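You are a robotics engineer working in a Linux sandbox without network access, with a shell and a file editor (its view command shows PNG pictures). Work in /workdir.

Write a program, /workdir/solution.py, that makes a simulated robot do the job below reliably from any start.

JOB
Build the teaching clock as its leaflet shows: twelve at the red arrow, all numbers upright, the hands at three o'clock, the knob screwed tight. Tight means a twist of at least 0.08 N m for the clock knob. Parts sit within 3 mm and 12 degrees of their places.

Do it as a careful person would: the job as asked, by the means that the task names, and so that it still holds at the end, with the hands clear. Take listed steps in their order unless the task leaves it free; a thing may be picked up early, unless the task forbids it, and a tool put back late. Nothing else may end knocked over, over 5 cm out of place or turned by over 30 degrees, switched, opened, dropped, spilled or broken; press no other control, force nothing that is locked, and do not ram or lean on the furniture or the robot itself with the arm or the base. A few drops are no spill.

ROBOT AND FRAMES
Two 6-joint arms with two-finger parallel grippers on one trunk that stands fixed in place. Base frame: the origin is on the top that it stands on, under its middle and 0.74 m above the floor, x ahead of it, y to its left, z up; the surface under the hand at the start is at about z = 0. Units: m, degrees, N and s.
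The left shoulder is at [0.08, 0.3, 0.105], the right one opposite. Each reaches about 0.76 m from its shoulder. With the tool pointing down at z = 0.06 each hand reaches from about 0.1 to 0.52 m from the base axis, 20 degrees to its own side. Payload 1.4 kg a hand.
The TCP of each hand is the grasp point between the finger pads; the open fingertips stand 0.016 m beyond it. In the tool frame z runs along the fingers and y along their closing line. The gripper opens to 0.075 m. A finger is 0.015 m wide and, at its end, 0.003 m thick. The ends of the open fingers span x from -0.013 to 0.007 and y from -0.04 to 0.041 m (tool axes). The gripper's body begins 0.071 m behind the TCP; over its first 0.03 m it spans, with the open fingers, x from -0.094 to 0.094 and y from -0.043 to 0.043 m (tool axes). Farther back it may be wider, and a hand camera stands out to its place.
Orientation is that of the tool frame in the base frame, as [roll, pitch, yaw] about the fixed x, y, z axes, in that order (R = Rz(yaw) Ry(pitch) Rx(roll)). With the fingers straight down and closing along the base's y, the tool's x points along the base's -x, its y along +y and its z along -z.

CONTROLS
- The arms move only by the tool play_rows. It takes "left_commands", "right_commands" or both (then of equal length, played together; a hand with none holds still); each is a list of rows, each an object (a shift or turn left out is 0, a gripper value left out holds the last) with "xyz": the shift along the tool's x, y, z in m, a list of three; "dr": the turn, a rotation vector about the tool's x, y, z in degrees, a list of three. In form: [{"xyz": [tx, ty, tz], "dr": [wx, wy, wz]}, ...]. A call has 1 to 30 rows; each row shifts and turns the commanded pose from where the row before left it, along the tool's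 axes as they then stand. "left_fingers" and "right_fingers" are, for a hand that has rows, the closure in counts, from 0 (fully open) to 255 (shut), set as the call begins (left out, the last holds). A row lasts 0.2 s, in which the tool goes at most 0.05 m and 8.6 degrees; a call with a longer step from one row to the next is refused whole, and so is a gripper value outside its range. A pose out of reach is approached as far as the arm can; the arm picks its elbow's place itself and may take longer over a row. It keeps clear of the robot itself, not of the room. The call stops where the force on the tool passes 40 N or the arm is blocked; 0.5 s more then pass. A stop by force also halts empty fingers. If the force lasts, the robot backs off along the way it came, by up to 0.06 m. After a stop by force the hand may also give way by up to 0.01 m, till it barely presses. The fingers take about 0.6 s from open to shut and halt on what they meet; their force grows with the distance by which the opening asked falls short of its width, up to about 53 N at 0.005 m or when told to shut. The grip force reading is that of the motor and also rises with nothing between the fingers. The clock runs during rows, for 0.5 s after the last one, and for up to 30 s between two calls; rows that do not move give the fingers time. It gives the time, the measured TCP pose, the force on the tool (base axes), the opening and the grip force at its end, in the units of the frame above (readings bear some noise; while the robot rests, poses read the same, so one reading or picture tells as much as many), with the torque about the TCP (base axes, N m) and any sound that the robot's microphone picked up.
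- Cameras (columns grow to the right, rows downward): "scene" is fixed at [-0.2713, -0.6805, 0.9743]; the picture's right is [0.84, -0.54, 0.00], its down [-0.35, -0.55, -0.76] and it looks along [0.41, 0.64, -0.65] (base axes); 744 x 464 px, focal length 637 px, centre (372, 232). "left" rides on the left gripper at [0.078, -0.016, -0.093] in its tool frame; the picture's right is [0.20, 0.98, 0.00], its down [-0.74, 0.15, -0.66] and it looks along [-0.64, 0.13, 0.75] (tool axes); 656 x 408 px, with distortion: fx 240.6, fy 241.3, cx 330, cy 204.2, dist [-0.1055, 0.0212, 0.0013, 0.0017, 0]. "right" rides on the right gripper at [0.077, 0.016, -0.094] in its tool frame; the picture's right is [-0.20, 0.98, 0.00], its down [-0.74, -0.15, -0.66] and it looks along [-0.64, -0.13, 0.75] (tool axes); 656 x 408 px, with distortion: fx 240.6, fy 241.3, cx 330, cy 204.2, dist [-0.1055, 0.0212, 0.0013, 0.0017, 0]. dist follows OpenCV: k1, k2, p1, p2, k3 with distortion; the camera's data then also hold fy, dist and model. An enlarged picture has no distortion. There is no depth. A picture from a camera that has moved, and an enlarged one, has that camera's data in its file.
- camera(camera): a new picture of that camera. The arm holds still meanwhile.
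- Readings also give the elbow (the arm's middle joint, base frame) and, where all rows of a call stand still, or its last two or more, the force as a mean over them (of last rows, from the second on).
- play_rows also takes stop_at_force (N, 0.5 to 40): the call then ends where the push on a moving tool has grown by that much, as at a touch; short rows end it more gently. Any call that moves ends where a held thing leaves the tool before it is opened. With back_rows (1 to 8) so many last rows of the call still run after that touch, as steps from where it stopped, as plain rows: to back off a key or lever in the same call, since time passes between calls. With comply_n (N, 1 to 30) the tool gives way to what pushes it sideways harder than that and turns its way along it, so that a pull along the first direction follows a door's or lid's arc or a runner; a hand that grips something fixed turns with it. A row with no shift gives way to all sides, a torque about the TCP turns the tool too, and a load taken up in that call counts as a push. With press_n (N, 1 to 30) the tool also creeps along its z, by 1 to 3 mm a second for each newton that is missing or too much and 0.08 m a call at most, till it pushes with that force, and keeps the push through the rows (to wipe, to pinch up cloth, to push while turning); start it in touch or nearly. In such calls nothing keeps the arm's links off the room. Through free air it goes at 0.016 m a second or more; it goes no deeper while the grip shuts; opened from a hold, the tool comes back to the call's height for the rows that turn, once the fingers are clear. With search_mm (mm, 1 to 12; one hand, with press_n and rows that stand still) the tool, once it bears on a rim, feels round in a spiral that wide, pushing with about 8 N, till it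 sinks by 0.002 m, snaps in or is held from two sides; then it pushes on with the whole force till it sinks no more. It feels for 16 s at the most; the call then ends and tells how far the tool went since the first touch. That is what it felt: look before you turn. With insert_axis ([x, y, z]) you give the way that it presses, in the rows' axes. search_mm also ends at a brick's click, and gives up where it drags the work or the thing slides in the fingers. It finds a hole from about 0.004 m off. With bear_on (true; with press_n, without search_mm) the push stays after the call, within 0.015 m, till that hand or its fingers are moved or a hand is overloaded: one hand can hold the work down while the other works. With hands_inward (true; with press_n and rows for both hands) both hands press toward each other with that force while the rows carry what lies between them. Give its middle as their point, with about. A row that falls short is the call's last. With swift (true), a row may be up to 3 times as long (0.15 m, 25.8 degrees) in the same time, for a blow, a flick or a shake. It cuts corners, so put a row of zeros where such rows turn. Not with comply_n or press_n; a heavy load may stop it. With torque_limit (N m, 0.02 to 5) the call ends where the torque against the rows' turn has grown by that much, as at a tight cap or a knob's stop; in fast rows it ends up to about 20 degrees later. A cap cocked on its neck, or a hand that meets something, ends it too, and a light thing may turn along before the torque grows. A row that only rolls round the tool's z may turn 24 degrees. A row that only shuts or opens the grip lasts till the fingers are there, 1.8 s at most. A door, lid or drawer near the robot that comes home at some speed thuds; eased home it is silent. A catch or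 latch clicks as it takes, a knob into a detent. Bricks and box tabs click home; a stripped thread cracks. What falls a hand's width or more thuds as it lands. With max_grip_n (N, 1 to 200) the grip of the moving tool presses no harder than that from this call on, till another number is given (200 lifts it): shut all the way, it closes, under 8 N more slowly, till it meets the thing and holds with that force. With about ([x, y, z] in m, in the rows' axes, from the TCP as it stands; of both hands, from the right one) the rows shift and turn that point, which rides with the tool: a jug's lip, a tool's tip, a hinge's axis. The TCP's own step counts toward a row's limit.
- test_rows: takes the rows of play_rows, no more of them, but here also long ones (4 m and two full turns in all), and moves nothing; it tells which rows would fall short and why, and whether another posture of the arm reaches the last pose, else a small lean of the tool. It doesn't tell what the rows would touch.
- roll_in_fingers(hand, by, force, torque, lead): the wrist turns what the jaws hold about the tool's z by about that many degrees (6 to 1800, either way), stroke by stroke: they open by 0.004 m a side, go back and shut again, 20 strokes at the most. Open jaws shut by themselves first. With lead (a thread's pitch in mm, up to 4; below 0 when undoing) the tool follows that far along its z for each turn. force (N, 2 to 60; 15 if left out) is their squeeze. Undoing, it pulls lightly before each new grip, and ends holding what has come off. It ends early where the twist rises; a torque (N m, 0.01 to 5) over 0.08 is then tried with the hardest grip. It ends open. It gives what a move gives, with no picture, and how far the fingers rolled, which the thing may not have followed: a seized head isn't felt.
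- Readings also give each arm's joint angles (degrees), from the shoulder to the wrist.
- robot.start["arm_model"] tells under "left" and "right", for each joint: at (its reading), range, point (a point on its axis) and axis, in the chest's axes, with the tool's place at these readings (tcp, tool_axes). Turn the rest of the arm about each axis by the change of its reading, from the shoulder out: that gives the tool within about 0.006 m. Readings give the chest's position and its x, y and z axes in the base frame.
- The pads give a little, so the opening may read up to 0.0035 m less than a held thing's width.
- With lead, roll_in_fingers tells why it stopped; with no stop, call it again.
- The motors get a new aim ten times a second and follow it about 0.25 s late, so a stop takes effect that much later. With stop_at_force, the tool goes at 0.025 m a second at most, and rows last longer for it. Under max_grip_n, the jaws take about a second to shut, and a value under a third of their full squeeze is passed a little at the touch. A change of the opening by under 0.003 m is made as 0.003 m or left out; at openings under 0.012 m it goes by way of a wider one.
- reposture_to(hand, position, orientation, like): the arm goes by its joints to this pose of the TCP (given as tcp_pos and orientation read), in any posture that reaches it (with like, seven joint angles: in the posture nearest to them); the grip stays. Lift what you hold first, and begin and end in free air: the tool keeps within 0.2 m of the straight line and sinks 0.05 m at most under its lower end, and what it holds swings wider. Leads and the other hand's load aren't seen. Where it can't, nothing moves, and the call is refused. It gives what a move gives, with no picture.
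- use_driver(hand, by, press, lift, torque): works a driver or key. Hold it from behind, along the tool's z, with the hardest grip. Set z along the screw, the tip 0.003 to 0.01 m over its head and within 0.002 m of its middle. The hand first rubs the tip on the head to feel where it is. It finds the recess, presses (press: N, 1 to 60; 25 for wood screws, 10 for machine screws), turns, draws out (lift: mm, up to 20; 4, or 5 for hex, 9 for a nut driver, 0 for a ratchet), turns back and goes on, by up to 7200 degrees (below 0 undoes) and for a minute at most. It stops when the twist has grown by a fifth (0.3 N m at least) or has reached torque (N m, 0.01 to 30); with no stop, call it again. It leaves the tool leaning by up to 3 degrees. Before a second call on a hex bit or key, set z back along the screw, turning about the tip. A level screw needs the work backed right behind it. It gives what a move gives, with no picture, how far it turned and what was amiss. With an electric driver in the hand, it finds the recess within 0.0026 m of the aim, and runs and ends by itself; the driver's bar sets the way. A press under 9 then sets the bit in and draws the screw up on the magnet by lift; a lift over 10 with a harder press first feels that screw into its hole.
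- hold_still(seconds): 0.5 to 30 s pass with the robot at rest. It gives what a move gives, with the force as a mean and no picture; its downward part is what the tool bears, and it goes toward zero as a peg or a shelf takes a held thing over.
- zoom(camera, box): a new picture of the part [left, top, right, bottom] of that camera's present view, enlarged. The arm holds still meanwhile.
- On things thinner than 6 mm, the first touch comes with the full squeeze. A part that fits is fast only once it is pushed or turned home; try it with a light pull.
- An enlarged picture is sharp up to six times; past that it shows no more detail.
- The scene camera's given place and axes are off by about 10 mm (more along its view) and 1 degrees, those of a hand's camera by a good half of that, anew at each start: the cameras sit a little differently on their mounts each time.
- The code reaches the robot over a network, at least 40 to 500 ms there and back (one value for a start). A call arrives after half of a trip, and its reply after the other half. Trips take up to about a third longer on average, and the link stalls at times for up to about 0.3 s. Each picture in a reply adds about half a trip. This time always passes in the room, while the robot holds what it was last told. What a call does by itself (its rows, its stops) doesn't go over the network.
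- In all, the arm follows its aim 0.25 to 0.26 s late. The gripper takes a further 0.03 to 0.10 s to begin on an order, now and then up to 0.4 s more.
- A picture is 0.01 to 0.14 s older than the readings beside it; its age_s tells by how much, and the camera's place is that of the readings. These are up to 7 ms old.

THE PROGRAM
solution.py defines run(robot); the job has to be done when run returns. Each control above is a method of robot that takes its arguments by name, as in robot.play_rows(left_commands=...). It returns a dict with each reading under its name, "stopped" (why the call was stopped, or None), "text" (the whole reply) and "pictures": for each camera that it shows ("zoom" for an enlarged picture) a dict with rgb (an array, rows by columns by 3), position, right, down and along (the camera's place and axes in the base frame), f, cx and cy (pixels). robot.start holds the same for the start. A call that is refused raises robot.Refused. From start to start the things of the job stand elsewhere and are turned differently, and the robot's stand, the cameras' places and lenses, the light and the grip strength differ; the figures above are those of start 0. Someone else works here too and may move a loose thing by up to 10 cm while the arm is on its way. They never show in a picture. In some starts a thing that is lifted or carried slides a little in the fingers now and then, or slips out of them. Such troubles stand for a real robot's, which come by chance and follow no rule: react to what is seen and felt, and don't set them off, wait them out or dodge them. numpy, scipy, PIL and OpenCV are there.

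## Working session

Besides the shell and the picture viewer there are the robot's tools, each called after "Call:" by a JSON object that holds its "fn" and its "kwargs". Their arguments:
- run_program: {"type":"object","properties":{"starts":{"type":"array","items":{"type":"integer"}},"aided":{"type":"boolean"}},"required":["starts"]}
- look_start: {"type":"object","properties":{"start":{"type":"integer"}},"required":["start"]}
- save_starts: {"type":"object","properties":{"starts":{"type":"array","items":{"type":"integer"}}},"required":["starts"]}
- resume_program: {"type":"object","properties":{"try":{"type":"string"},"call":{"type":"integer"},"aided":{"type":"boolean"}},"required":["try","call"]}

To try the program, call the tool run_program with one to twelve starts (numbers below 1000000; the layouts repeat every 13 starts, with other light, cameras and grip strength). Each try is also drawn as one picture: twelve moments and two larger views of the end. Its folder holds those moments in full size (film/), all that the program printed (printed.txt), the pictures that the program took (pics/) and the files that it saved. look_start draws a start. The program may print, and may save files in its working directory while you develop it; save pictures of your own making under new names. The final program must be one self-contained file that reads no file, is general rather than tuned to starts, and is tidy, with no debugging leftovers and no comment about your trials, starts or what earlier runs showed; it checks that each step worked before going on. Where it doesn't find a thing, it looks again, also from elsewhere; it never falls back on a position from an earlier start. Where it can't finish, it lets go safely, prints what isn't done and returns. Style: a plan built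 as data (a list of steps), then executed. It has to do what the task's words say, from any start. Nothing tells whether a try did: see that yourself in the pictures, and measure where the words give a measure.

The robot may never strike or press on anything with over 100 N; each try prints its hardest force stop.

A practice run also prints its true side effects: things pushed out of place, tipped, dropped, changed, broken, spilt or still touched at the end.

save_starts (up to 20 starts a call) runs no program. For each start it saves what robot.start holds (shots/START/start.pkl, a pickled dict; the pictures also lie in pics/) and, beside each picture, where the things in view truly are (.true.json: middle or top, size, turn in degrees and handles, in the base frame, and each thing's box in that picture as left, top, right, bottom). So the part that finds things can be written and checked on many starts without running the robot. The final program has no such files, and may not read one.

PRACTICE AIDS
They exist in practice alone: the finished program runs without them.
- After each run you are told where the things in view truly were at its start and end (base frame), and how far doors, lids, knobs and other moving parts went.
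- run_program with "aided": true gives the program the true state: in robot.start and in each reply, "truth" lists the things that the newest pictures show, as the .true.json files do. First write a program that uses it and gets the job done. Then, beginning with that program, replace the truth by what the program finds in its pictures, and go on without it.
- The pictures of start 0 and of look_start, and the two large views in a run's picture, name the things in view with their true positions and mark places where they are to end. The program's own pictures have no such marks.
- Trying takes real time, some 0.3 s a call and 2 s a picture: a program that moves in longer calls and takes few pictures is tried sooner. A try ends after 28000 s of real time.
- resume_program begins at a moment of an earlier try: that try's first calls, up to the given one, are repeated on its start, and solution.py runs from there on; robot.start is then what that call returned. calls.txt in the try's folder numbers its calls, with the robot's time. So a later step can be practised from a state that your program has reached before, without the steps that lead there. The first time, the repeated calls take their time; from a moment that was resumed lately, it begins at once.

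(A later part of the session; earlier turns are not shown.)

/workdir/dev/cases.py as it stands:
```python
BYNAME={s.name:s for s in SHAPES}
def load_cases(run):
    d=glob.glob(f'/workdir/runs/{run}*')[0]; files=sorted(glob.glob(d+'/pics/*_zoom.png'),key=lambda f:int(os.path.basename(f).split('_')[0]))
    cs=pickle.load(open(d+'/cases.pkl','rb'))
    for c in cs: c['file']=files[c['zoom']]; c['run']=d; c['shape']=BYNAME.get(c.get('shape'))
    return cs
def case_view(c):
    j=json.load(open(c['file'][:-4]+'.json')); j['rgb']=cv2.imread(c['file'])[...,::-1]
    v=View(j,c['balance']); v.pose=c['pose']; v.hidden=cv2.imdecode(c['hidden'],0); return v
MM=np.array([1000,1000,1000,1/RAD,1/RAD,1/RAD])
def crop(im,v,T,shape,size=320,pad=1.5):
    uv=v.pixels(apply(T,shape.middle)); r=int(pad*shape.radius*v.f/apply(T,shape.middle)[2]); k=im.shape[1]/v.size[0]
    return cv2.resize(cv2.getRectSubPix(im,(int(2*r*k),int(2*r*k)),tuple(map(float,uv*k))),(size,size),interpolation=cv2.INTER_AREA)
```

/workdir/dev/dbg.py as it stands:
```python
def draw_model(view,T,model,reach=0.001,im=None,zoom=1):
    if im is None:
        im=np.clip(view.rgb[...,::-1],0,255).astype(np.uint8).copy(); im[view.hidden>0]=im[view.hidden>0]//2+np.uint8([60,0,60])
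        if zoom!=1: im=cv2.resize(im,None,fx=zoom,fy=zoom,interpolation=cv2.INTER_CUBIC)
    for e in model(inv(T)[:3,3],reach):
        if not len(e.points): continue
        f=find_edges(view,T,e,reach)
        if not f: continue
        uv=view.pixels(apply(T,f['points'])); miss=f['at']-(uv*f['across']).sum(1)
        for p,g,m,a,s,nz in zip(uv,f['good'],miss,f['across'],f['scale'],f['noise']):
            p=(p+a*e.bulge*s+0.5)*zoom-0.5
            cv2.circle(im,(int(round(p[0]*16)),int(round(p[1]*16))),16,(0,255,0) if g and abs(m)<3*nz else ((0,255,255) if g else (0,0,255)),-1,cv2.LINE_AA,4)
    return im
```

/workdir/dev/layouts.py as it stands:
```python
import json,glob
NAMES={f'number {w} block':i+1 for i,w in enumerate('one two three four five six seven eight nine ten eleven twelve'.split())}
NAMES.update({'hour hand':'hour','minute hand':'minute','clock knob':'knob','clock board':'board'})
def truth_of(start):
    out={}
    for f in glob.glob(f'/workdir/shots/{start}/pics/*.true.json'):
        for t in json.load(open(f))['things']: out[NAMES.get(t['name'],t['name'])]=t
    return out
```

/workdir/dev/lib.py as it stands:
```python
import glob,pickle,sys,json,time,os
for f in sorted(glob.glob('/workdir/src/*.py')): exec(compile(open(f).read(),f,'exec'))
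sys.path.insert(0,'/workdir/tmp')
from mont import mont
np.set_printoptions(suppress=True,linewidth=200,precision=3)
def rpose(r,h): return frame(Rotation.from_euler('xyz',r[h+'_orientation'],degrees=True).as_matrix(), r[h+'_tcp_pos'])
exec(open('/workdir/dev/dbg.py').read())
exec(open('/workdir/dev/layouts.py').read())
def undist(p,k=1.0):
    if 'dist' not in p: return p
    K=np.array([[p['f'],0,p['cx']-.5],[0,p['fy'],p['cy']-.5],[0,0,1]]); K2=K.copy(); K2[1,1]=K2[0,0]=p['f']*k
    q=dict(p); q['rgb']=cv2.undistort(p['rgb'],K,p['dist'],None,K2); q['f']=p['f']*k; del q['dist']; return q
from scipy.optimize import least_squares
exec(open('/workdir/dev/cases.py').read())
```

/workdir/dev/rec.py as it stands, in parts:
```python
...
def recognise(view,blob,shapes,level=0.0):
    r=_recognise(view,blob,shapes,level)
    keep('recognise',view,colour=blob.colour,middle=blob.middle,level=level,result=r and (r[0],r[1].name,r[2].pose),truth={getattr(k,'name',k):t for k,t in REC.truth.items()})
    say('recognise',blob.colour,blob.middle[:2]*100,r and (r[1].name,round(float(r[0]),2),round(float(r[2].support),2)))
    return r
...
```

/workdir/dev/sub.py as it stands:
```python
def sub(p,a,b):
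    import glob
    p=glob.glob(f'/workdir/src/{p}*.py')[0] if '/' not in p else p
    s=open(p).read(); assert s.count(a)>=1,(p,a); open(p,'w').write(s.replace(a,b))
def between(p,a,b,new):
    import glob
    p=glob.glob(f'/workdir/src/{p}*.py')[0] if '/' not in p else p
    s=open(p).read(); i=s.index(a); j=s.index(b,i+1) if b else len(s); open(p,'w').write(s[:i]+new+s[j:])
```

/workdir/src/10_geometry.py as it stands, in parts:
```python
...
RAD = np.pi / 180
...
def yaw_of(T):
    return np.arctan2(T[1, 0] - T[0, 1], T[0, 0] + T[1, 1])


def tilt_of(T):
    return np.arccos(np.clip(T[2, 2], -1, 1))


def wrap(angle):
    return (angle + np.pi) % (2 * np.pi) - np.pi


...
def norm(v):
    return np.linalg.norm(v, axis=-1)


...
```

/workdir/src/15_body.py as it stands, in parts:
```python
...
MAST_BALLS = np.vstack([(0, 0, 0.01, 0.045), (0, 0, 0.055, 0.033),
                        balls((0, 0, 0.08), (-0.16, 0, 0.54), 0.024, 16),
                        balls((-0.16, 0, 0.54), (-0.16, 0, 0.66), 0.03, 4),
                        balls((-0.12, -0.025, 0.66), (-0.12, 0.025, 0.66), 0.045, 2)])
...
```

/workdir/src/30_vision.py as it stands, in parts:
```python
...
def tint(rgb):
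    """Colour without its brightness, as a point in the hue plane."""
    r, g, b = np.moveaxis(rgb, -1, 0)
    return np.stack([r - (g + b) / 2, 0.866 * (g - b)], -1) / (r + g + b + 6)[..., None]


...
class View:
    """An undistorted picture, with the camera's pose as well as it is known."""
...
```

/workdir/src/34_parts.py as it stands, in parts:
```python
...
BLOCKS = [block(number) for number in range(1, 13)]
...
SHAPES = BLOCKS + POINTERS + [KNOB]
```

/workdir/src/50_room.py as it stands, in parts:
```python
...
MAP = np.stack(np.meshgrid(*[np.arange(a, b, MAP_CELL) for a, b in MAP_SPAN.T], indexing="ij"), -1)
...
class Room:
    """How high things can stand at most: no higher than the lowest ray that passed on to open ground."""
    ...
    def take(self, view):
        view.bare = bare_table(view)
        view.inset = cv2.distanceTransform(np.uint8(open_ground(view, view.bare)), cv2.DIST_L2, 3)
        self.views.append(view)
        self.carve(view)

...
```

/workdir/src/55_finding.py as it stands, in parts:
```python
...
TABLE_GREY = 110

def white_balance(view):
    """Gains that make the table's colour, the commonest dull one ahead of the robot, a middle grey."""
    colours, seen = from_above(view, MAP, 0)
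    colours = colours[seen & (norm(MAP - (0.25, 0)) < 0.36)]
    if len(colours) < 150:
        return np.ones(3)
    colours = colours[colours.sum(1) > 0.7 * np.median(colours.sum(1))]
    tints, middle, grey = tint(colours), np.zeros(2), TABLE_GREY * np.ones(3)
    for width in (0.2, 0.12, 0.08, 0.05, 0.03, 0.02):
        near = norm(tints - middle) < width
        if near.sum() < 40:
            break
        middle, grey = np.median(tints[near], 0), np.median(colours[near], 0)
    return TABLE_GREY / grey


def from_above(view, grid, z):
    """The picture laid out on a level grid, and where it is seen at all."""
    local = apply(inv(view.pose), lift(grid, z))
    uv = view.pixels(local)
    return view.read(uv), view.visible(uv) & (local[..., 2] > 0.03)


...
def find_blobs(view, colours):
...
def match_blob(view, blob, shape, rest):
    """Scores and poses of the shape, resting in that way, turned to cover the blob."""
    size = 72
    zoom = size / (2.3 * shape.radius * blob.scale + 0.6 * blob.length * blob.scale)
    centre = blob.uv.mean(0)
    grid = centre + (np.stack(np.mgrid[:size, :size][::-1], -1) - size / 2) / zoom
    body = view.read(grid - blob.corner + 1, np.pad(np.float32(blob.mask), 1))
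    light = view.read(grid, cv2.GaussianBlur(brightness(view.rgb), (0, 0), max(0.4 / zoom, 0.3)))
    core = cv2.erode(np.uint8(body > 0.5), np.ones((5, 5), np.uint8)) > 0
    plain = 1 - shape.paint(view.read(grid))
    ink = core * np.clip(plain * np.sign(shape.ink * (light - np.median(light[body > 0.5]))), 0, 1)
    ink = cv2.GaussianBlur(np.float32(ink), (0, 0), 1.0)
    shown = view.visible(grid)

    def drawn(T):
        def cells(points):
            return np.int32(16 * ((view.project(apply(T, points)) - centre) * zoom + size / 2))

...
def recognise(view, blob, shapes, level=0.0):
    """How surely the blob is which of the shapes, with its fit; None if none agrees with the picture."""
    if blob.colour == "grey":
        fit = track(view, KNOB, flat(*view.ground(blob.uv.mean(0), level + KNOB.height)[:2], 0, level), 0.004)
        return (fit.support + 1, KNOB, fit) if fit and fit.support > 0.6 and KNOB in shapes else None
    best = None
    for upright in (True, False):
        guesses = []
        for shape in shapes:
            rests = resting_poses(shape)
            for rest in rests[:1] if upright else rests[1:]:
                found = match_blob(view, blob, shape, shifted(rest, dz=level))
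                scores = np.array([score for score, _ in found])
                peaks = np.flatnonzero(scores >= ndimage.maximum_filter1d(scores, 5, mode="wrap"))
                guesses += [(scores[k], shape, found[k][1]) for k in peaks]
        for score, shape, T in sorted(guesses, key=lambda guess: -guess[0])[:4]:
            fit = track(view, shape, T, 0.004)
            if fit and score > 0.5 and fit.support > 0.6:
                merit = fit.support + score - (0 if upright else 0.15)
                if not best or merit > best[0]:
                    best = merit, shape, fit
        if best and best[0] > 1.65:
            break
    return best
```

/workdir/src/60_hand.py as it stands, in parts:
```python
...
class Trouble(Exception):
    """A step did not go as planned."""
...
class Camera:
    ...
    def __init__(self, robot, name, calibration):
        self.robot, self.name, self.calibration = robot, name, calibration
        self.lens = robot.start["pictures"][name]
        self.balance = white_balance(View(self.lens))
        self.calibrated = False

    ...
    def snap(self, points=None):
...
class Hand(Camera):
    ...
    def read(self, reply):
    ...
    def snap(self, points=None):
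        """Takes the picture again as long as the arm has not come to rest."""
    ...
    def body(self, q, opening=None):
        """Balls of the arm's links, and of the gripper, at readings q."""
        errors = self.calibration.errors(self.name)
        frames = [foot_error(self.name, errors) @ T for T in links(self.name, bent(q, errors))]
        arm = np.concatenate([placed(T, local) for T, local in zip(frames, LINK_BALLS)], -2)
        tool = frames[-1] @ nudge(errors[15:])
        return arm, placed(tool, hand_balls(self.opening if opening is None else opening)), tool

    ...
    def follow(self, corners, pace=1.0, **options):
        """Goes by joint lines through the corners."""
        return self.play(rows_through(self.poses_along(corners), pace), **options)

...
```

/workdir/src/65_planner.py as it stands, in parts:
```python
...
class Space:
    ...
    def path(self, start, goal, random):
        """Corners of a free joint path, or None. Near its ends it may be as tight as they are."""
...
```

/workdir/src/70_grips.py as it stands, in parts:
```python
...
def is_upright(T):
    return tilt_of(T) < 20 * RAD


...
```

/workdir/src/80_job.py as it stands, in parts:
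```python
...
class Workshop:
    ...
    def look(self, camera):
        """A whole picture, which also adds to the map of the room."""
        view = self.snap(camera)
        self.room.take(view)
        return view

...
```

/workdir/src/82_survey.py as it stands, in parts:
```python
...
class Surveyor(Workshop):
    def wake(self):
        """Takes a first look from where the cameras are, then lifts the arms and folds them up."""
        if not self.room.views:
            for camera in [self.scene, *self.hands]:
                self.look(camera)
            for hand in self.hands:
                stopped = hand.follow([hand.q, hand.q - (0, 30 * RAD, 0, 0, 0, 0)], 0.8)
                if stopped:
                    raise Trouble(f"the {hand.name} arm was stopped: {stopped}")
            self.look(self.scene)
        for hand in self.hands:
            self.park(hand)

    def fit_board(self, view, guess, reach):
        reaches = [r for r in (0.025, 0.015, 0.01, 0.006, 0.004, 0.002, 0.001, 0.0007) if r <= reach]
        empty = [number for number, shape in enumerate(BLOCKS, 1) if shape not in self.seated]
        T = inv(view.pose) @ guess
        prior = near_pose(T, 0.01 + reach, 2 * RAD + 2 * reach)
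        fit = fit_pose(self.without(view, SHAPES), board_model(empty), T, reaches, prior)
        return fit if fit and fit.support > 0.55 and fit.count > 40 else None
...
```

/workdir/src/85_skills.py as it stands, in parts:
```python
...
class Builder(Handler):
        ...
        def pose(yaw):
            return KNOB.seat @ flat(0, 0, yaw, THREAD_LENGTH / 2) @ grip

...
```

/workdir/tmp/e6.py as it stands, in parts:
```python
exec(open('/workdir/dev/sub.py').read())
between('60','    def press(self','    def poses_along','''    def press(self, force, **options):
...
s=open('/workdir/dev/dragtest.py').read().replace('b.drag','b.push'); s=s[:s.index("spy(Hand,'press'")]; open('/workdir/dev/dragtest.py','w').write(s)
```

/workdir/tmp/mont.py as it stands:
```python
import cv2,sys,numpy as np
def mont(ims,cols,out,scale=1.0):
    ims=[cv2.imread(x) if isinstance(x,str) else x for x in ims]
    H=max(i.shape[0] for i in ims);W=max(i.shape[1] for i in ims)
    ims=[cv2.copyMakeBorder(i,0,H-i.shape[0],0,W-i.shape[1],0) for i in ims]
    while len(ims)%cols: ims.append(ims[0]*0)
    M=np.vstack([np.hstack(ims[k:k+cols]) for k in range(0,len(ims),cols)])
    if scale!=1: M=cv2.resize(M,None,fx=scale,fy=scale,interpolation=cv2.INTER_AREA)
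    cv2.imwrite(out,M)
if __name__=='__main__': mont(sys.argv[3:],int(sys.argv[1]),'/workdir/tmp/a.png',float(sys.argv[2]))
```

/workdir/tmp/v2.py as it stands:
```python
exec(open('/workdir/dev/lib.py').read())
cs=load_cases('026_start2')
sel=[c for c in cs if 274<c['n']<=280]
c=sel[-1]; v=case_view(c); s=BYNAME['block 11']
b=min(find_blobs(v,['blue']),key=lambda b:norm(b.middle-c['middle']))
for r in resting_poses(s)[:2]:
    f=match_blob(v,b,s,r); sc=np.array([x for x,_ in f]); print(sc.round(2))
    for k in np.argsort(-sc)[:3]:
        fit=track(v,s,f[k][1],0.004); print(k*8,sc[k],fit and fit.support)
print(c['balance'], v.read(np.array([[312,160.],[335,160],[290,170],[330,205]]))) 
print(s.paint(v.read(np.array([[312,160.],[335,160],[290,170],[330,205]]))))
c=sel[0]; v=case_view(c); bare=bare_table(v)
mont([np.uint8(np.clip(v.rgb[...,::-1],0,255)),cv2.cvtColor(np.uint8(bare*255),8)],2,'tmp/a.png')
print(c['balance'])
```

View /workdir/tmp/a.png

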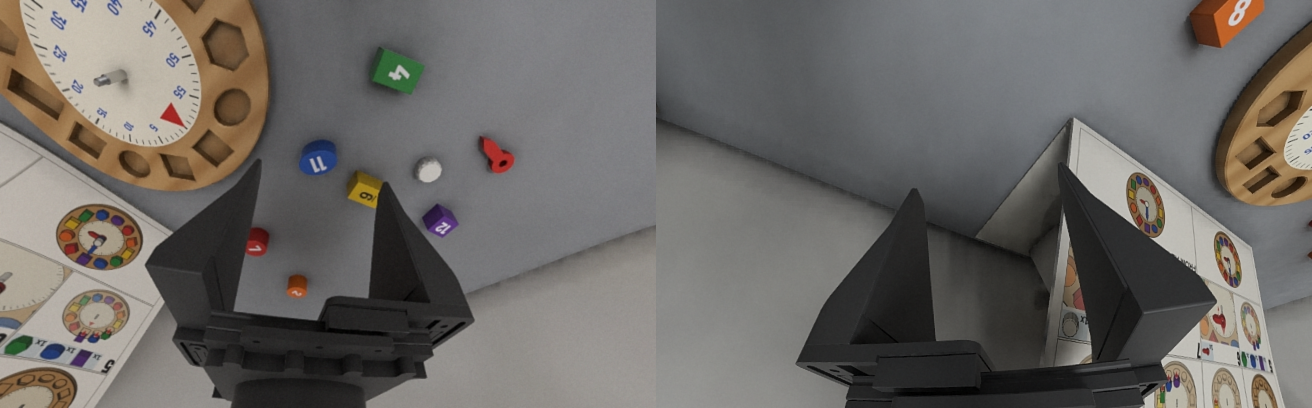

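```bash
cd /workdir; cat src/50_room.py; sed -n 1,200p src/40_calibration.py
```

```text
# ---------------------------------------------------------------------------
# What the arms have to keep clear of
# ---------------------------------------------------------------------------

FACES = 24
MAP_CELL, MAP_SPAN = 0.01, np.array([(-0.4, -1.0), (1.1, 1.1)])
MAP = np.stack(np.meshgrid(*[np.arange(a, b, MAP_CELL) for a, b in MAP_SPAN.T], indexing="ij"), -1)
LOWEST, TALLEST = 0.04, 0.28  # of the things that the room's map holds, walls aside


def cell_of(points):
    cells = np.clip((points[..., :2] - MAP_SPAN[0]) / MAP_CELL + 0.5, 0, np.array(MAP.shape[:2]) - 1).astype(int)
    return cells[..., 0], cells[..., 1]


def solid(corners, normals):
    """Planes that enclose the corners and face along the normals."""
    normals = np.resize(normals, (FACES + 1, 3))
    return lift(normals, -(corners @ normals.T).max(0))


def standing_solid(corners):
    """The upright prism round these corners."""
    outline = corners[cv2.convexHull(np.float32(1e3 * corners[:, :2]), returnPoints=False)[:, 0], :2]
    normals = edge_normals(outline)
    longest = np.argsort(-norm(outline - np.roll(outline, -1, 0)))[:8]
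    around = heading(np.arange(FACES - 8) * 2 * np.pi / (FACES - 8))
    return solid(corners, np.vstack([(0, 0, 1), lift(around, 0), lift(normals[longest], 0)]))


def board_solids(board):
    rim = lift(heading(np.arange(FACES) * 2 * np.pi / FACES), 0)
    return [solid(apply(board, prism(ellipse(radius, radius), 0, top)), np.vstack([(0, 0, 1), rim]))
            for radius, top in ((BOARD_RADIUS, BOARD_TOP), (0.004, POST_TOP))]


def solid_gaps(spheres, solids):
    if not len(solids):
        return np.ones(spheres.shape[:-1])
    planes = np.vstack(solids)
    depth = spheres[..., :3] @ planes[:, :3].T + planes[:, 3]
    return depth.reshape(spheres.shape[:-1] + (len(solids), FACES + 1)).max(-1).min(-1) - spheres[..., 3]


def large_patches(mask, share):
    labels, _ = ndimage.label(cv2.morphologyEx(np.uint8(mask), cv2.MORPH_OPEN, np.ones((3, 3), np.uint8)))
    sizes = np.bincount(labels.ravel())
    sizes[0] = 0
    return (sizes > share * mask.size)[labels]


def bare_table(view):
    """Where the picture shows the table, which is a colder grey than walls and paper."""
    smooth = cv2.GaussianBlur(view.rgb, (0, 0), 1.5)
    warm, green = np.moveaxis(tint(smooth) @ np.array([(0.857, -0.515), (0.515, 0.857)]), -1, 0)
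    dull = (view.hidden == 0) & (abs(green) < 0.025) & (smooth.mean(-1) > 0.45 * TABLE_GREY)
    cold = warm[dull & (abs(warm) < 0.012)]
    usual = np.clip(np.median(cold), -0.006, 0.003) if cold.size else 0.0
    return dull & (warm < usual + 0.011) & (warm > usual - 0.025)


def open_ground(view, bare):
    """The bare table, with the small things that lie on it and, from afar, the floor."""
    labels, _ = ndimage.label(~bare & (view.hidden == 0))
    ground = bare.copy()
    for index, window in enumerate(ndimage.find_objects(labels), 1):
        ends = np.array([(w.start, w.stop) for w in window[::-1]]).T
        if np.ptp(ends, axis=0).max() < 0.1 * view.scale(view.ground(ends.mean(0), 0)):
            ground[window] |= labels[window] == index
    if view.pose[2, 3] > 0.7:
        floor = large_patches(likeness(tint(view.rgb), "orange") + woodness(view.rgb) > 0.8, 0.03)
        ground |= cv2.dilate(np.uint8(floor), np.ones((9, 9), np.uint8)) > view.hidden
        return large_patches(ground, 0.005)
    return large_patches(ground, 0.06)


class Room:
    """How high things can stand at most: no higher than the lowest ray that passed on to open ground."""

    def __init__(self, bodies):
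        """bodies are balls within which the room is known to be free."""
        self.views = []
        from_feet = (norm(MAP[..., None, :] - FEET_BALLS[:, :2]) - FEET_BALLS[:, 3]).min(-1)
        under = norm(MAP[..., None, :] - bodies[:, :2]) < bodies[:, 3]
        self.cleared = from_feet < 0.01
        self.known = self.cleared | under.any(-1)
        self.ceiling = np.where(under, bodies[:, 2] - bodies[:, 3], TALLEST).min(-1).clip(LOWEST, TALLEST)
        self.ceiling[from_feet < 0.07] = 2 * LOWEST
        self.redraw()

    def redraw(self):
        self.seen, self.height, self.table = self.known.copy(), self.ceiling.copy(), np.zeros(MAP.shape[:2], bool)
        self.distance = None
        for view in self.views:
            view.camera.place(view)
            self.carve(view)

    def take(self, view):
        view.bare = bare_table(view)
        view.inset = cv2.distanceTransform(np.uint8(open_ground(view, view.bare)), cv2.DIST_L2, 3)
        self.views.append(view)
        self.carve(view)

    def carve(self, view):
        def is_open(z):
            local = apply(inv(view.pose), lift(MAP, z))
            uv = view.pixels(local)
            wide = view.read(uv, view.inset) > view.camera.doubt * view.f
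            return wide & view.inside(uv) & (local[..., 2] > 0.03) & (view.rays(uv)[..., 2] < -0.25)

        seen = is_open(0.0)
        self.seen |= seen
        self.table |= seen & (view.read(view.project(lift(MAP, 0.0)), np.uint8(view.bare)) > 0)
        self.height[seen] = 0.0
        for z in np.arange(LOWEST, TALLEST, 0.02):
            self.height[is_open(z) & (self.height > z)] = z
        self.distance = None

    def clear(self, point, radius):
        """Notes that nothing tall stands near that point."""
        near = norm(MAP - point[:2]) < radius
        if (near & ~self.cleared & (self.height > LOWEST)).any():
            self.distance = None
        self.cleared |= near

    @property
    def indoors(self):
        """The walls lie outside the hull of all ground that is known."""
        cells = np.argwhere(self.seen | self.cleared)[:, ::-1].astype(np.int32)
        return cv2.fillConvexPoly(np.zeros(MAP.shape[:2], np.uint8), cv2.convexHull(cells), 1) > 0

    @property
    def inland(self):
        """The table, but for its edges and the surroundings of large things."""
        return ndimage.distance_transform_edt(ndimage.binary_closing(self.table, iterations=3)) > 0.05 / MAP_CELL

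    def gaps(self, spheres):
        if self.distance is None:
            tops = np.where(self.indoors, self.height * (self.height > LOWEST) * ~self.cleared, np.inf)
            self.distance = ndimage.distance_transform_edt(np.arange(0, 0.4, MAP_CELL) + 0.001 > tops[..., None])
        cells = np.moveaxis(spheres[..., :3] - (*MAP_SPAN[0], 0), -1, 0) / MAP_CELL
        return MAP_CELL * ndimage.map_coordinates(self.distance, cells, order=1, mode="nearest") - spheres[..., 3]


# ---------------------------------------------------------------------------
# Where the hands and the scene camera truly are, learnt from views of the board
# ---------------------------------------------------------------------------

ARM_DOUBT = np.concatenate([
    [2 * RAD] * 6, [1.5 * RAD] * 3,  # joint offsets; sag of three joints under their load
    [0.008] * 3, [0.7 * RAD] * 3,  # the foot
    [0.002] * 3, [0.7 * RAD] * 3,  # the tool on its flange
])
SCENE_DOUBT = np.array([0.012, 0.012, 0.025] + [1.2 * RAD] * 3)
POSE_NOISE = np.array([0.0007] * 3 + [0.2 * RAD] * 3)


def bent(q, errors):
    """True joint angles at readings q."""
    upper, fore, hand = np.moveaxis(np.cumsum(q[..., 1:4], -1), -1, 0)
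    wrist = 0.17 * np.sin(hand)
    elbow = wrist + 0.49 * np.sin(fore) - 0.14 * np.cos(fore)
    shoulder = elbow + 0.82 * np.sin(upper)
    true = q + errors[:6]
    true[..., 1:4] += np.stack([shoulder, elbow, wrist], -1) * errors[6:9]
    return true


def foot_error(side, errors):
    foot = frame(p=mount_of(side) * (1, 1, 0))
    return foot @ nudge(errors[9:15]) @ inv(foot)


def true_tool(side, q, errors):
    return foot_error(side, errors) @ forward(side, bent(q, errors)) @ nudge(errors[15:])


def readings_for(side, T, errors):
    """The joint readings at which the tool is truly at T."""
    true = inverse(side, inv(foot_error(side, errors)) @ T @ inv(nudge(errors[15:])))
    q = true - errors[:6]
    for _ in range(3):
        q = q + true - bent(q, errors)
    return q


class Calibration:
    """A Kalman filter over the errors of both arms and of the scene camera, and the board's place."""

    SLOTS = {"left": slice(0, 21), "right": slice(21, 42), "scene": slice(42, 48), "board": slice(48, 51)}

    def __init__(self):
        self.mean = np.zeros(51)
        self.spread = np.diag(np.concatenate([ARM_DOUBT, ARM_DOUBT, SCENE_DOUBT, [1, 1, 1]]) ** 2)

    def errors(self, name, state=None):
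        return (self.mean if state is None else state)[self.SLOTS[name]]

    @property
    def board(self):
        return flat(*self.errors("board"))

    def knows_scene(self):
        return np.diag(self.spread)[self.SLOTS["scene"]][3:].max() < (0.5 * RAD) ** 2

    def loosen_board(self, shift, angle):
        slot = self.SLOTS["board"]
        self.spread[slot, slot] += np.diag([shift, shift, angle]) ** 2

    def restart_board(self, T):
        self.mean[self.SLOTS["board"]] = T[0, 3], T[1, 3], yaw_of(T)
        self.loosen_board(0.3, 1.0)

    def update(self, pose_at, fit, anchor):
        """Takes in a fit of the board; tells whether it was believable.

        pose_at(state) is the pose of the frame that stands at anchor in the camera's frame.
        """
        def miss(state, seen=fit.pose):
            return step_of(inv(pose_at(state)) @ flat(*self.errors("board", state)) @ inv(seen) @ anchor)

        blur = np.stack([miss(self.mean, fit.pose @ p) - miss(self.mean) for p in nudge(np.eye(6) * 1e-6)], 1) / 1e-6
        noise = blur @ np.linalg.inv(fit.information + np.eye(6)) @ blur.T + np.diag(POSE_NOISE ** 2)
        state = self.mean
        for _ in range(2):
            here = miss(state)
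            H = np.stack([miss(state + d) - here for d in np.eye(51) * 1e-6], 1) / 1e-6
            news = here + H @ (self.mean - state)
            weight = np.linalg.inv(H @ self.spread @ H.T + noise)
            gain = self.spread @ H.T @ weight
            state = self.mean - gain @ news
        self.surprise = news @ weight @ news
        self.news = here
        if self.surprise > 60:
            return False
        self.mean, self.spread = state, self.spread - gain @ H @ self.spread
        self.spread = (self.spread + self.spread.T) / 2
        return True

    def take(self, pose_at, fit, anchor):
        """As update, allowing that the board may have been moved meanwhile."""
        if self.update(pose_at, fit, anchor):
            return True
        before = self.mean.copy(), self.spread.copy()
        self.restart_board(pose_at(self.mean) @ inv(anchor) @ fit.pose)
        if self.update(pose_at, fit, anchor):
            return True
        self.mean, self.spread = before
        return False
```

```bash
cd /workdir; for s in 5 6 7 8 10 11; do echo == $s; grep -B3 "TROUBLE" runs/026_start$s/trace.txt | grep -v "see_board\|^--" | cut -c1-170 | head -32; done
```

```text
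== 5
[273] look left
[274] note block 9 err [ 1.2 -2.  -2.2] yaw 2 tilt 0 0
[276] TEXT left hand would fall short: row 30 (row 30: the arm would meet the robot's body; short by 0.013 m and 0.0 degrees; no clear posture reaches the last pose from 
[276] TROUBLE the left arm does not get there: no free way
== 6
[256] STEP put the block 10 in its place clock 347.0 cpu 23.53
[256] PICK block 10 left width 31.18 cost 0.83
[257] TEXT left hand would fall short: row 30 (row 30: the arm would meet the robot's body; short by 0.007 m and 0.0 degrees; no clear posture reaches the last pose from 
[257] TROUBLE the left arm does not get there: no free way
== 7
[72] PICK block 1 right width 27.14 cost 0.21
[73] follow left 2 q [-60. -22.  70.  80.  90.  -0.] miss [ 0.4  0.3 -0.8]
[74] TEXT right hand would fall short: row 26, 27, 28 (row 26: the arm would meet the other arm; short by 0.012 m and 1.0 degrees; another posture of the arm reaches the 
[74] TROUBLE the right arm does not get there: no free way
[74] PICK block 1 right width 27.14 cost 0.83
[75] TEXT right hand would fall short: row 28 (row 28: the arm would meet the other arm; short by 0.007 m and 1.0 degrees; another posture of the arm reaches the last pos
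[75] TROUBLE the right arm does not get there: no free way
[75] PICK block 1 left width 27.14 cost 1.62
[76] TEXT left hand would fall short: row 30 (row 30: the arm would meet the robot's body; short by 0.011 m and 0.0 degrees; no clear posture reaches the last pose from h
[76] TROUBLE the left arm does not get there: no free way
[76] PICK block 1 right width 27.14 cost 0.0
[77] TEXT right hand would fall short: row 25, 26, 27, 28, 29 (row 25: the arm would meet the other arm; short by 0.03 m and 5.0 degrees; no clear posture reaches the las
[77] TROUBLE the right arm does not get there: no free way
[126] note block 3 err [-0.5  0.2 -3.6] yaw 0 tilt 1 0
[128] follow right 2 q [-30. -22.  90.  80.  90.  -0.] miss [-1.2 -0.5  0.3]
[129] TEXT left hand would fall short: row 27, 28, 29, 30 (row 27: the arm would meet the other arm; short by 0.007 m and 1.0 degrees; no clear posture reaches the last p
[129] TROUBLE the left arm does not get there: no free way
[205] see_load sup 0.8 held [  8.7  -0.1  26.3 -22.   21.4 -88.2] open 28.1
[205] sight_seat [ 0.5 -2.3 14.1  0.2 -0.3  0.1] F [ 0.2  0.5 -1. ]
[205] TROUBLE the block 3 does not come over its place
[320] STEP put the block 7 in its place clock 407.2 cpu 37.58
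[320] PICK block 7 left width 33.0 cost 0.21
[321] TEXT left hand would fall short: row 24, 25, 26, 27, 28, 29, 30 (row 24: the arm would meet the robot's body; short by 0.004 m and 4.0 degrees; no clear posture rea
[321] TROUBLE the left arm does not get there: no free way
[321] PICK block 7 left width 33.0 cost 0.83
[322] TEXT left hand would fall short: row 30 (row 30: the arm would meet the robot's body; short by 0.01 m and 0.0 degrees; no clear posture reaches the last pose from h
[322] TROUBLE the left arm does not get there: no free way
[322] PICK block 7 left width 33.0 cost 0.83
[323] TEXT left hand would fall short: row 30 (row 30: the arm would meet the robot's body; short by 0.012 m and 0.0 degrees; no clear posture reaches the last pose from 
[323] TROUBLE the left arm does not get there: no free way
== 8
[168] note block 6 err [-7.3  1.8 -1.6] yaw 1 tilt 0 0
[169] TEXT left hand out of reach, approached as far as the arm can: row 1 (row 1: the arm would meet the robot's body; short by 0.01 m and 1.0 degrees)
[169] glide left miss [ 1.7 -4.8  9.7] [ 0.   0.1 -0.7] F [ 0.8 -0.7  0.9]
[169] TROUBLE the left arm was stopped: out of reach
[171] glide left miss [-0.8  1.5 -1.2] [ 0.1  0.1 -0.1] F [ 0.9 -0.2 -2. ]
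[171] PICK block 6 left width 27.0 cost 0.0
[172] TEXT left hand would fall short: row 28, 29 (row 28: the arm would meet the robot's body; short by 0.005 m and 0.0 degrees; no clear posture reaches the last pose f
[172] TROUBLE the left arm does not get there: no free way
[172] PICK block 6 left width 27.0 cost 0.83
[173] TEXT left hand would fall short: row 22, 24 (row 22: the arm would meet the robot's body; short by 0.003 m and 0.0 degrees; another posture of the arm reaches the l
[173] TROUBLE the left arm does not get there: no free way
== 10
[221] PICK block 8 left width 27.14 cost 0.21
[224] STOPPED stopped in row 6 (right hand): the arm was blocked; the commanded pose is now the measured one
[224] follow left 3 q [86. 32. 74. 72. 96. 73.] miss [25.1  3.  11.4]
[224] TROUBLE the left arm does not get there: stopped in row 6 (right hand): the arm was blocked; the commanded pose is now the measured one
== 11
[285] recognise green [51.  -4.2] ('block 10', 1.55, 0.93)
[285] note block 10 err [ -7.1  15.4 -17.7] yaw 1 tilt 1 0
[285] push block 10 False [0.528, -0.08, 0.013] 0
[285] TROUBLE the block 10 is out of reach
[294] recognise green [50.6 -3.8] ('block 10', 1.44, 0.88)
[294] note block 10 err [ -9.6  17.3 -20.7] yaw 1 tilt 1 0
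[294] push block 10 False [0.528, -0.08, 0.013] 0
[294] TROUBLE the block 10 is out of reach
```

```bash
cd /workdir; cat > tmp/wb.py <<'EOF'
exec(open('/workdir/dev/lib.py').read())
def wb(view, ground):
    colours, seen = from_above(view, MAP, 0)
    colours = colours[seen & ground]; n=len(colours)
    if len(colours) < 100: return np.ones(3)*np.nan,n
    colours = colours[colours.sum(1) > 0.7 * np.median(colours.sum(1))]
    tints, middle, grey = tint(colours), np.zeros(2), TABLE_GREY * np.ones(3)
    for width in (0.2, 0.12, 0.08, 0.05, 0.03, 0.02):
        near = norm(tints - middle) < width
        if near.sum() < 40: break
        middle, grey = np.median(tints[near], 0), np.median(colours[near], 0)
    return TABLE_GREY / grey,n
class C: doubt=0.018
for d in sorted(glob.glob('runs/02[5-6]_*')):
    cs=[c for c in load_cases(d[5:]+'') if c['kind']=='look' and c['run']==os.path.abspath(d)]
    if not cs: print(d,'?'); continue
    room=Room(MAST_BALLS); v=case_view(cs[0]); v.camera=C; room.take(v)
    ground=ndimage.binary_erosion(room.table,iterations=2)
    out=[]
    for cam in('left','right'):
        r=[]
        for c in [c for c in cs if c['camera']==cam][:5]:
            v=case_view(c); g,n=wb(v,ground); r.append((g*c['balance'],n))
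        ref=np.nanmedian([x for x,n in r[1:]],0)
        t=lambda g:(tint(110*g/ref).round(3),round(float((g/ref).mean()),2))
        out+=[cam,r[0][1],'new',*t(r[0][0]),'old',*t(c['balance']),'|']
    print(d[5:],*out)
EOF
sed -i "s|d=glob.glob(f'/workdir/runs/{run}\*')\[0\]|d=sorted(glob.glob(f'/workdir/runs/{run}*'))[0]|" dev/cases.py; python tmp/wb.py
```

```text
025_start0 left 127 new [-0.002 -0.003] 1.28 old [-0.001  0.   ] 1.03 | right 309 new [-0.001 -0.   ] 1.13 old [-0.001  0.001] 1.07 |
025_start22 left 705 new [-0.001 -0.   ] 0.89 old [0.001 0.002] 0.88 | right 820 new [-0.001 -0.001] 1.11 old [-0. -0.] 1.04 |
025_start3 left 1029 new [-0.001 -0.001] 1.12 old [-0.    -0.001] 1.03 | right 691 new [0.    0.001] 1.09 old [0. 0.] 0.92 |
025_start4 left 1119 new [-0.003  0.001] 1.06 old [-0.     0.001] 1.03 | right 1168 new [-0.  0.] 0.93 old [-0.001  0.   ] 0.93 |
026_start10 left 302 new [-0.003 -0.001] 1.36 old [-0.002 -0.001] 1.12 | right 457 new [-0.    -0.001] 1.0 old [-0.002 -0.001] 1.18 |
026_start11 left 1109 new [-0.003 -0.003] 1.21 old [-0.001 -0.001] 0.96 | right 802 new [0.001 0.001] 0.99 old [0.001 0.002] 1.05 |
026_start12 left 305 new [0.001 0.   ] 1.12 old [-0.001 -0.001] 1.21 | right 240 new [0.002 0.001] 0.91 old [0.002 0.   ] 0.93 |
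026_start2 left 156 new [-0.002 -0.001] 1.08 old [-0.025 -0.021] 0.68 | right 408 new [0.002 0.001] 0.94 old [-0.002  0.   ] 1.05 |
026_start5 left 1029 new [ 0.001 -0.   ] 1.13 old [0.001 0.001] 1.04 | right 718 new [0.002 0.001] 0.97 old [0.002 0.002] 1.02 |
026_start6 left 1527 new [0.    0.001] 1.0 old [0.002 0.002] 0.96 | right 793 new [0.003 0.002] 0.92 old [0.004 0.002] 0.79 |
026_start7 left 160 new [-0.  0.] 1.09 old [-0.004 -0.003] 1.17 | right 130 new [0.001 0.   ] 1.05 old [0. 0.] 1.03 |
026_start8 left 206 new [-0.002 -0.004] 1.22 old [-0.003 -0.003] 1.08 | right 77 new [nan nan] nan old [ 0. -0.] 0.87 |
```

```bash
cd /workdir; cat > /tmp/e.py <<'EOF'
exec(open('/workdir/dev/sub.py').read())
sub('55','''def white_balance(view):
    """Gains that make the table's colour, the commonest dull one ahead of the robot, a middle grey."""
    colours, seen = from_above(view, MAP, 0)
    colours = colours[seen & (norm(MAP - (0.25, 0)) < 0.36)]
    if len(colours) < 150:
        return np.ones(3)
''','''def white_balance(views, table):
    """Gains that make a middle grey of the table, or of the commonest dull colour ahead of the robot."""
    colours, seen = map(np.array, zip(*[from_above(view, MAP, 0) for view in views]))
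    colours = colours[seen & (table if (seen & table).sum() > 150 else norm(MAP - (0.25, 0)) < 0.36)]
    if len(colours) < 150:
        return np.ones(3)
''')
sub('60','''        self.balance = white_balance(View(self.lens))
''','''        self.balance = np.ones(3)
''')
sub('82','''        if not self.room.views:
            for camera in [self.scene, *self.hands]:
                self.look(camera)
            for hand in self.hands:
                stopped = hand.follow([hand.q, hand.q - (0, 30 * RAD, 0, 0, 0, 0)], 0.8)
                if stopped:
                    raise Trouble(f"the {hand.name} arm was stopped: {stopped}")
            self.look(self.scene)
        for hand in self.hands:
''','''        if not self.room.views:
            views = {camera: [self.snap(camera)] for camera in [self.scene, *self.hands]}
            for hand in self.hands:
                stopped = hand.follow([hand.q, hand.q - (0, 30 * RAD, 0, 0, 0, 0)], 0.8)
                if stopped:
                    raise Trouble(f"the {hand.name} arm was stopped: {stopped}")
            table = self.room.table.copy()
            for camera, taken in views.items():
                taken.append(self.snap(camera))
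                camera.balance = white_balance(taken, table)
                for view in taken:
                    view.rgb *= camera.balance
                    self.room.take(view)
                if camera is self.scene:
                    table = ndimage.binary_erosion(self.room.table, iterations=2)
        for hand in self.hands:
''')
sub('55','''    body = view.read(grid - blob.corner + 1, np.pad(np.float32(blob.mask), 1))
''','''    body = view.read(grid - blob.corner + 1, np.pad(np.float32(blob.mask), 1))
    if shape in BLOCKS and body.max() > 0.5:
        cv2.fillConvexPoly(body, cv2.convexHull(np.int32(np.argwhere(body > 0.5)[:, ::-1])), 1)
''')
EOF
python /tmp/e.py; cat > tmp/rec2.py <<'EOF'
exec(open('/workdir/dev/lib.py').read())
import sys
n=bad=0; ms=[]
for d in sorted(glob.glob('runs/02[5-6]_*')):
    seen=set()
    for c in load_cases(d[5:]):
        if c['kind']!='recognise' or c['run']!=os.path.abspath(d): continue
        key=(c['camera'],tuple(np.round(c['middle'][:2]*100)))
        if key in seen: continue
        seen.add(key)
        v=case_view(c); bl=find_blobs(v,[c['colour']])
        if not bl: continue
        b=min(bl,key=lambda b:norm(b.middle-c['middle']))
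        r=recognise(v,b,[s for s in SHAPES if s.colour==c['colour']],c['level'])
        t=min([(norm(np.array(t['centre'][:2])-c['middle'][:2]),k) for k,t in c['truth'].items() if k in BYNAME and BYNAME[k].colour==c['colour']],default=(1,None))
        true=t[1] if t[0]<0.045 else None
        ok=(r is None and true is None) or (r and r[1].name==true and is_upright(v.pose@r[2].pose) and (true=='knob' or abs(wrap(yaw_of(v.pose@r[2].pose)-c['truth'][true]['yaw']*RAD))<0.3))
        n+=1
        old=c['result']
        if not ok or (r and old and r[0]<old[0]-0.05): bad+=1; print(d[5:],c['n'],c['camera'],'true',true,'got',r and (r[1].name,round(float(r[0]),2),round(tilt_of(v.pose@r[2].pose)/RAD)),'old',old and (old[1],round(float(old[0]),2)),'shown',round(b.shown,2),'px/mm',round(b.scale/1000,1))
print(n,bad)
EOF
time python tmp/rec2.py
```

```text
025_start22 80 right true block 8 got ('block 8', 1.64, 92) old ('block 8', 1.6) shown 0.61 px/mm 2.3
025_start3 109 right true block 11 got ('block 11', 1.88, 0) old ('block 11', 1.87) shown 0.62 px/mm 3.1
026_start11 50 right true block 7 got None old ('block 1', 1.38) shown 0.73 px/mm 4.1
026_start11 217 right true None got ('block 1', 1.39, 0) old ('hour hand', 1.37) shown 0.66 px/mm 1.6
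026_start11 231 left true None got ('block 11', 1.55, 91) old ('block 11', 1.52) shown 0.6 px/mm 1.9
026_start11 276 left true block 10 got ('block 10', 1.41, 1) old ('block 10', 1.53) shown 1.0 px/mm 4.9
026_start5 53 right true block 7 got None old None shown 0.65 px/mm 3.5
026_start6 44 right true block 11 got ('block 11', 1.83, 0) old ('block 11', 1.57) shown 0.79 px/mm 1.9
026_start6 65 left true block 7 got ('block 7', 1.31, 90) old ('block 7', 1.73) shown 0.64 px/mm 3.5
026_start7 122 right true None got ('block 1', 1.64, 0) old ('block 7', 1.54) shown 0.75 px/mm 1.4
026_start7 145 right true block 3 got None old None shown 0.75 px/mm 2.4
026_start7 161 right true block 5 got ('minute hand', 1.25, 180) old ('minute hand', 1.25) shown 0.84 px/mm 1.1
292 12
real	1m13.404s
user	1m12.433s
sys	0m0.786s
```

```bash
cd /workdir; cat > /tmp/e.py <<'EOF'
exec(open('/workdir/dev/sub.py').read())
sub('55','''    if shape in BLOCKS and body.max() > 0.5:
        cv2.fillConvexPoly(body, cv2.convexHull(np.int32(np.argwhere(body > 0.5)[:, ::-1])), 1)
''','''    body = np.maximum(body, ndimage.binary_fill_holes(ndimage.binary_closing(body > 0.5, iterations=2)))
''')
EOF
python /tmp/e.py; python tmp/rec2.py; sed -i 's/sel\[-1\]/sel[-1]/' tmp/v2.py; python tmp/v2.py | sed -n 3,5p; grep -B12 -A3 "TROUBLE the block 10" runs/026_start11/trace.txt | grep -v see_board | cut -c1-200 | head -50
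```

```text
025_start0 46 right true block 5 got ('block 11', 1.45, 0) old ('block 11', 1.44) shown 0.76 px/mm 3.4
025_start22 80 right true block 8 got ('block 8', 1.61, 92) old ('block 8', 1.6) shown 0.61 px/mm 2.3
025_start3 102 right true block 5 got ('block 5', 1.65, 180) old ('block 5', 1.61) shown 0.82 px/mm 3.2
025_start3 109 right true block 11 got ('block 11', 1.87, 0) old ('block 11', 1.87) shown 0.62 px/mm 3.1
025_start3 171 left true None got ('block 8', 1.33, 90) old ('block 8', 1.34) shown 0.61 px/mm 3.0
025_start4 56 right true block 7 got ('block 7', 1.68, 179) old ('block 7', 1.67) shown 0.74 px/mm 2.4
026_start10 45 right true block 10 got None old None shown 1.0 px/mm 3.3
026_start11 50 right true block 7 got ('block 7', 1.77, 0) old ('block 1', 1.38) shown 0.73 px/mm 4.1
026_start11 217 right true None got ('block 1', 1.37, 0) old ('hour hand', 1.37) shown 0.66 px/mm 1.6
026_start11 231 left true None got ('block 11', 1.53, 91) old ('block 11', 1.52) shown 0.6 px/mm 1.9
026_start11 276 left true block 10 got ('block 10', 1.38, 1) old ('block 10', 1.53) shown 1.0 px/mm 4.9
026_start2 51 scene true block 11 got ('block 11', 1.76, 180) old ('block 11', 1.75) shown 0.76 px/mm 3.1
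026_start5 53 right true block 7 got ('block 7', 1.9, 1) old None shown 0.65 px/mm 3.5
026_start6 65 left true block 7 got ('block 7', 1.74, 0) old ('block 7', 1.73) shown 0.64 px/mm 3.5
026_start7 62 scene true block 2 got None old None shown 1.0 px/mm 2.3
026_start7 122 right true None got ('block 1', 1.62, 0) old ('block 7', 1.54) shown 0.75 px/mm 1.4
026_start7 145 right true block 3 got None old None shown 0.75 px/mm 2.4
026_start7 161 right true block 5 got ('minute hand', 1.25, 180) old ('minute hand', 1.25) shown 0.84 px/mm 1.1
026_start7 164 right true block 3 got None old None shown 0.84 px/mm 2.5
292 19
104 0.5316031 0.8359201773835919
280 0.53067684 0.976798143851508
96 0.5259689 0.8403547671840353
[277] follow left 2 q [36. 38. 62. 33. 99. 88.] miss [-0.3  0.5 -0.7]
[278] look left
[279] recognise green [52.9 -7.2] ('block 10', 1.91, 0.98)
[279] note block 10 err [ 1.2  8.3 -1.4] yaw 0 tilt 0 0
[279] PICK block 10 left width 31.18 cost 2.53
[280] follow left 2 q [ 36.  61.  28.  55.  72. -23.] miss [ 2.  -0.7  1.7]
[281] note block 10 err [ 4.6  5.8 -0. ] yaw 0 tilt 0 0
[281] PICK block 10 left width 31.18 cost 3.64
[282] follow left 2 q [ 35.  51.  50.  37.  69. -22.] miss [-1.   1.  -3.2]
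[285] recognise green [51.  -4.2] ('block 10', 1.55, 0.93)
[285] note block 10 err [ -7.1  15.4 -17.7] yaw 1 tilt 1 0
[285] push block 10 False [0.528, -0.08, 0.013] 0
[285] TROUBLE the block 10 is out of reach
[287] glide left miss [ 0.7 -0.6  2. ] [-0.3 -0.4  0. ] F [-8.4  5.2 -3.1]
[288] follow left 3 q [25. 35. 67. 55. 61. 98.] miss [0.1 0.9 1.3]
[289] look left
[290] recognise green [52.9 -7.4] ('block 10', 1.96, 1.0)
[290] note block 10 err [ 0.6  7.1 -2.5] yaw 0 tilt 0 0
[290] PICK block 10 left width 31.18 cost 2.53
[291] follow left 3 q [ 36.  61.  28.  55.  72. -23.] miss [ 0.8 -0.5  1.5]
[292] note block 10 err [ 3.9  4.3 -0.2] yaw 0 tilt 0 0
[292] PICK block 10 left width 31.18 cost 3.64
[293] follow left 2 q [ 35.  51.  51.  37.  69. -23.] miss [-1.7  0.9 -2.9]
[294] recognise green [50.6 -3.8] ('block 10', 1.44, 0.88)
[294] note block 10 err [ -9.6  17.3 -20.7] yaw 1 tilt 1 0
[294] push block 10 False [0.528, -0.08, 0.013] 0
[294] TROUBLE the block 10 is out of reach
[296] glide left miss [ 0.1 -0.8  1.9] [-0.2 -0.3 -0.1] F [-8.   4.6 -1.7]
[297] follow left 3 q [ 52.  38.  60.  41. 120. -56.] miss [-1.5  0.1  1.1]
[298] look left
```

```bash
cd /workdir; cat > /tmp/e.py <<'EOF'
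exec(open('/workdir/dev/sub.py').read())
sub('55','''    body = np.maximum(body, ndimage.binary_fill_holes(ndimage.binary_closing(body > 0.5, iterations=2)))
''','''    if shape in BLOCKS and body.max() > 0.5:
        cv2.fillConvexPoly(body, cv2.convexHull(np.int32(np.argwhere(body > 0.5)[:, ::-1])), 1)
''')
sub('55','''(0 if upright else 0.15)''','''(0 if upright else 1.15 - blob.shown)''')
EOF
python /tmp/e.py; cat > tmp/show.py <<'EOF'
import sys
exec(open('/workdir/dev/lib.py').read())
run=sys.argv[1]; ns=list(map(int,sys.argv[2:])); cs=load_cases(run); fs=[]
for n in ns:
    for c in cs:
        if c['n']==n and c['file'] not in fs: fs.append(c['file'])
mont([cv2.resize(cv2.imread(f),(492,306)) for f in fs],min(3,len(fs)),'/workdir/tmp/a.png')
EOF
python tmp/show.py 026_start11 276 279 281 283 284 285 292 294
```

```text
(no output)
```

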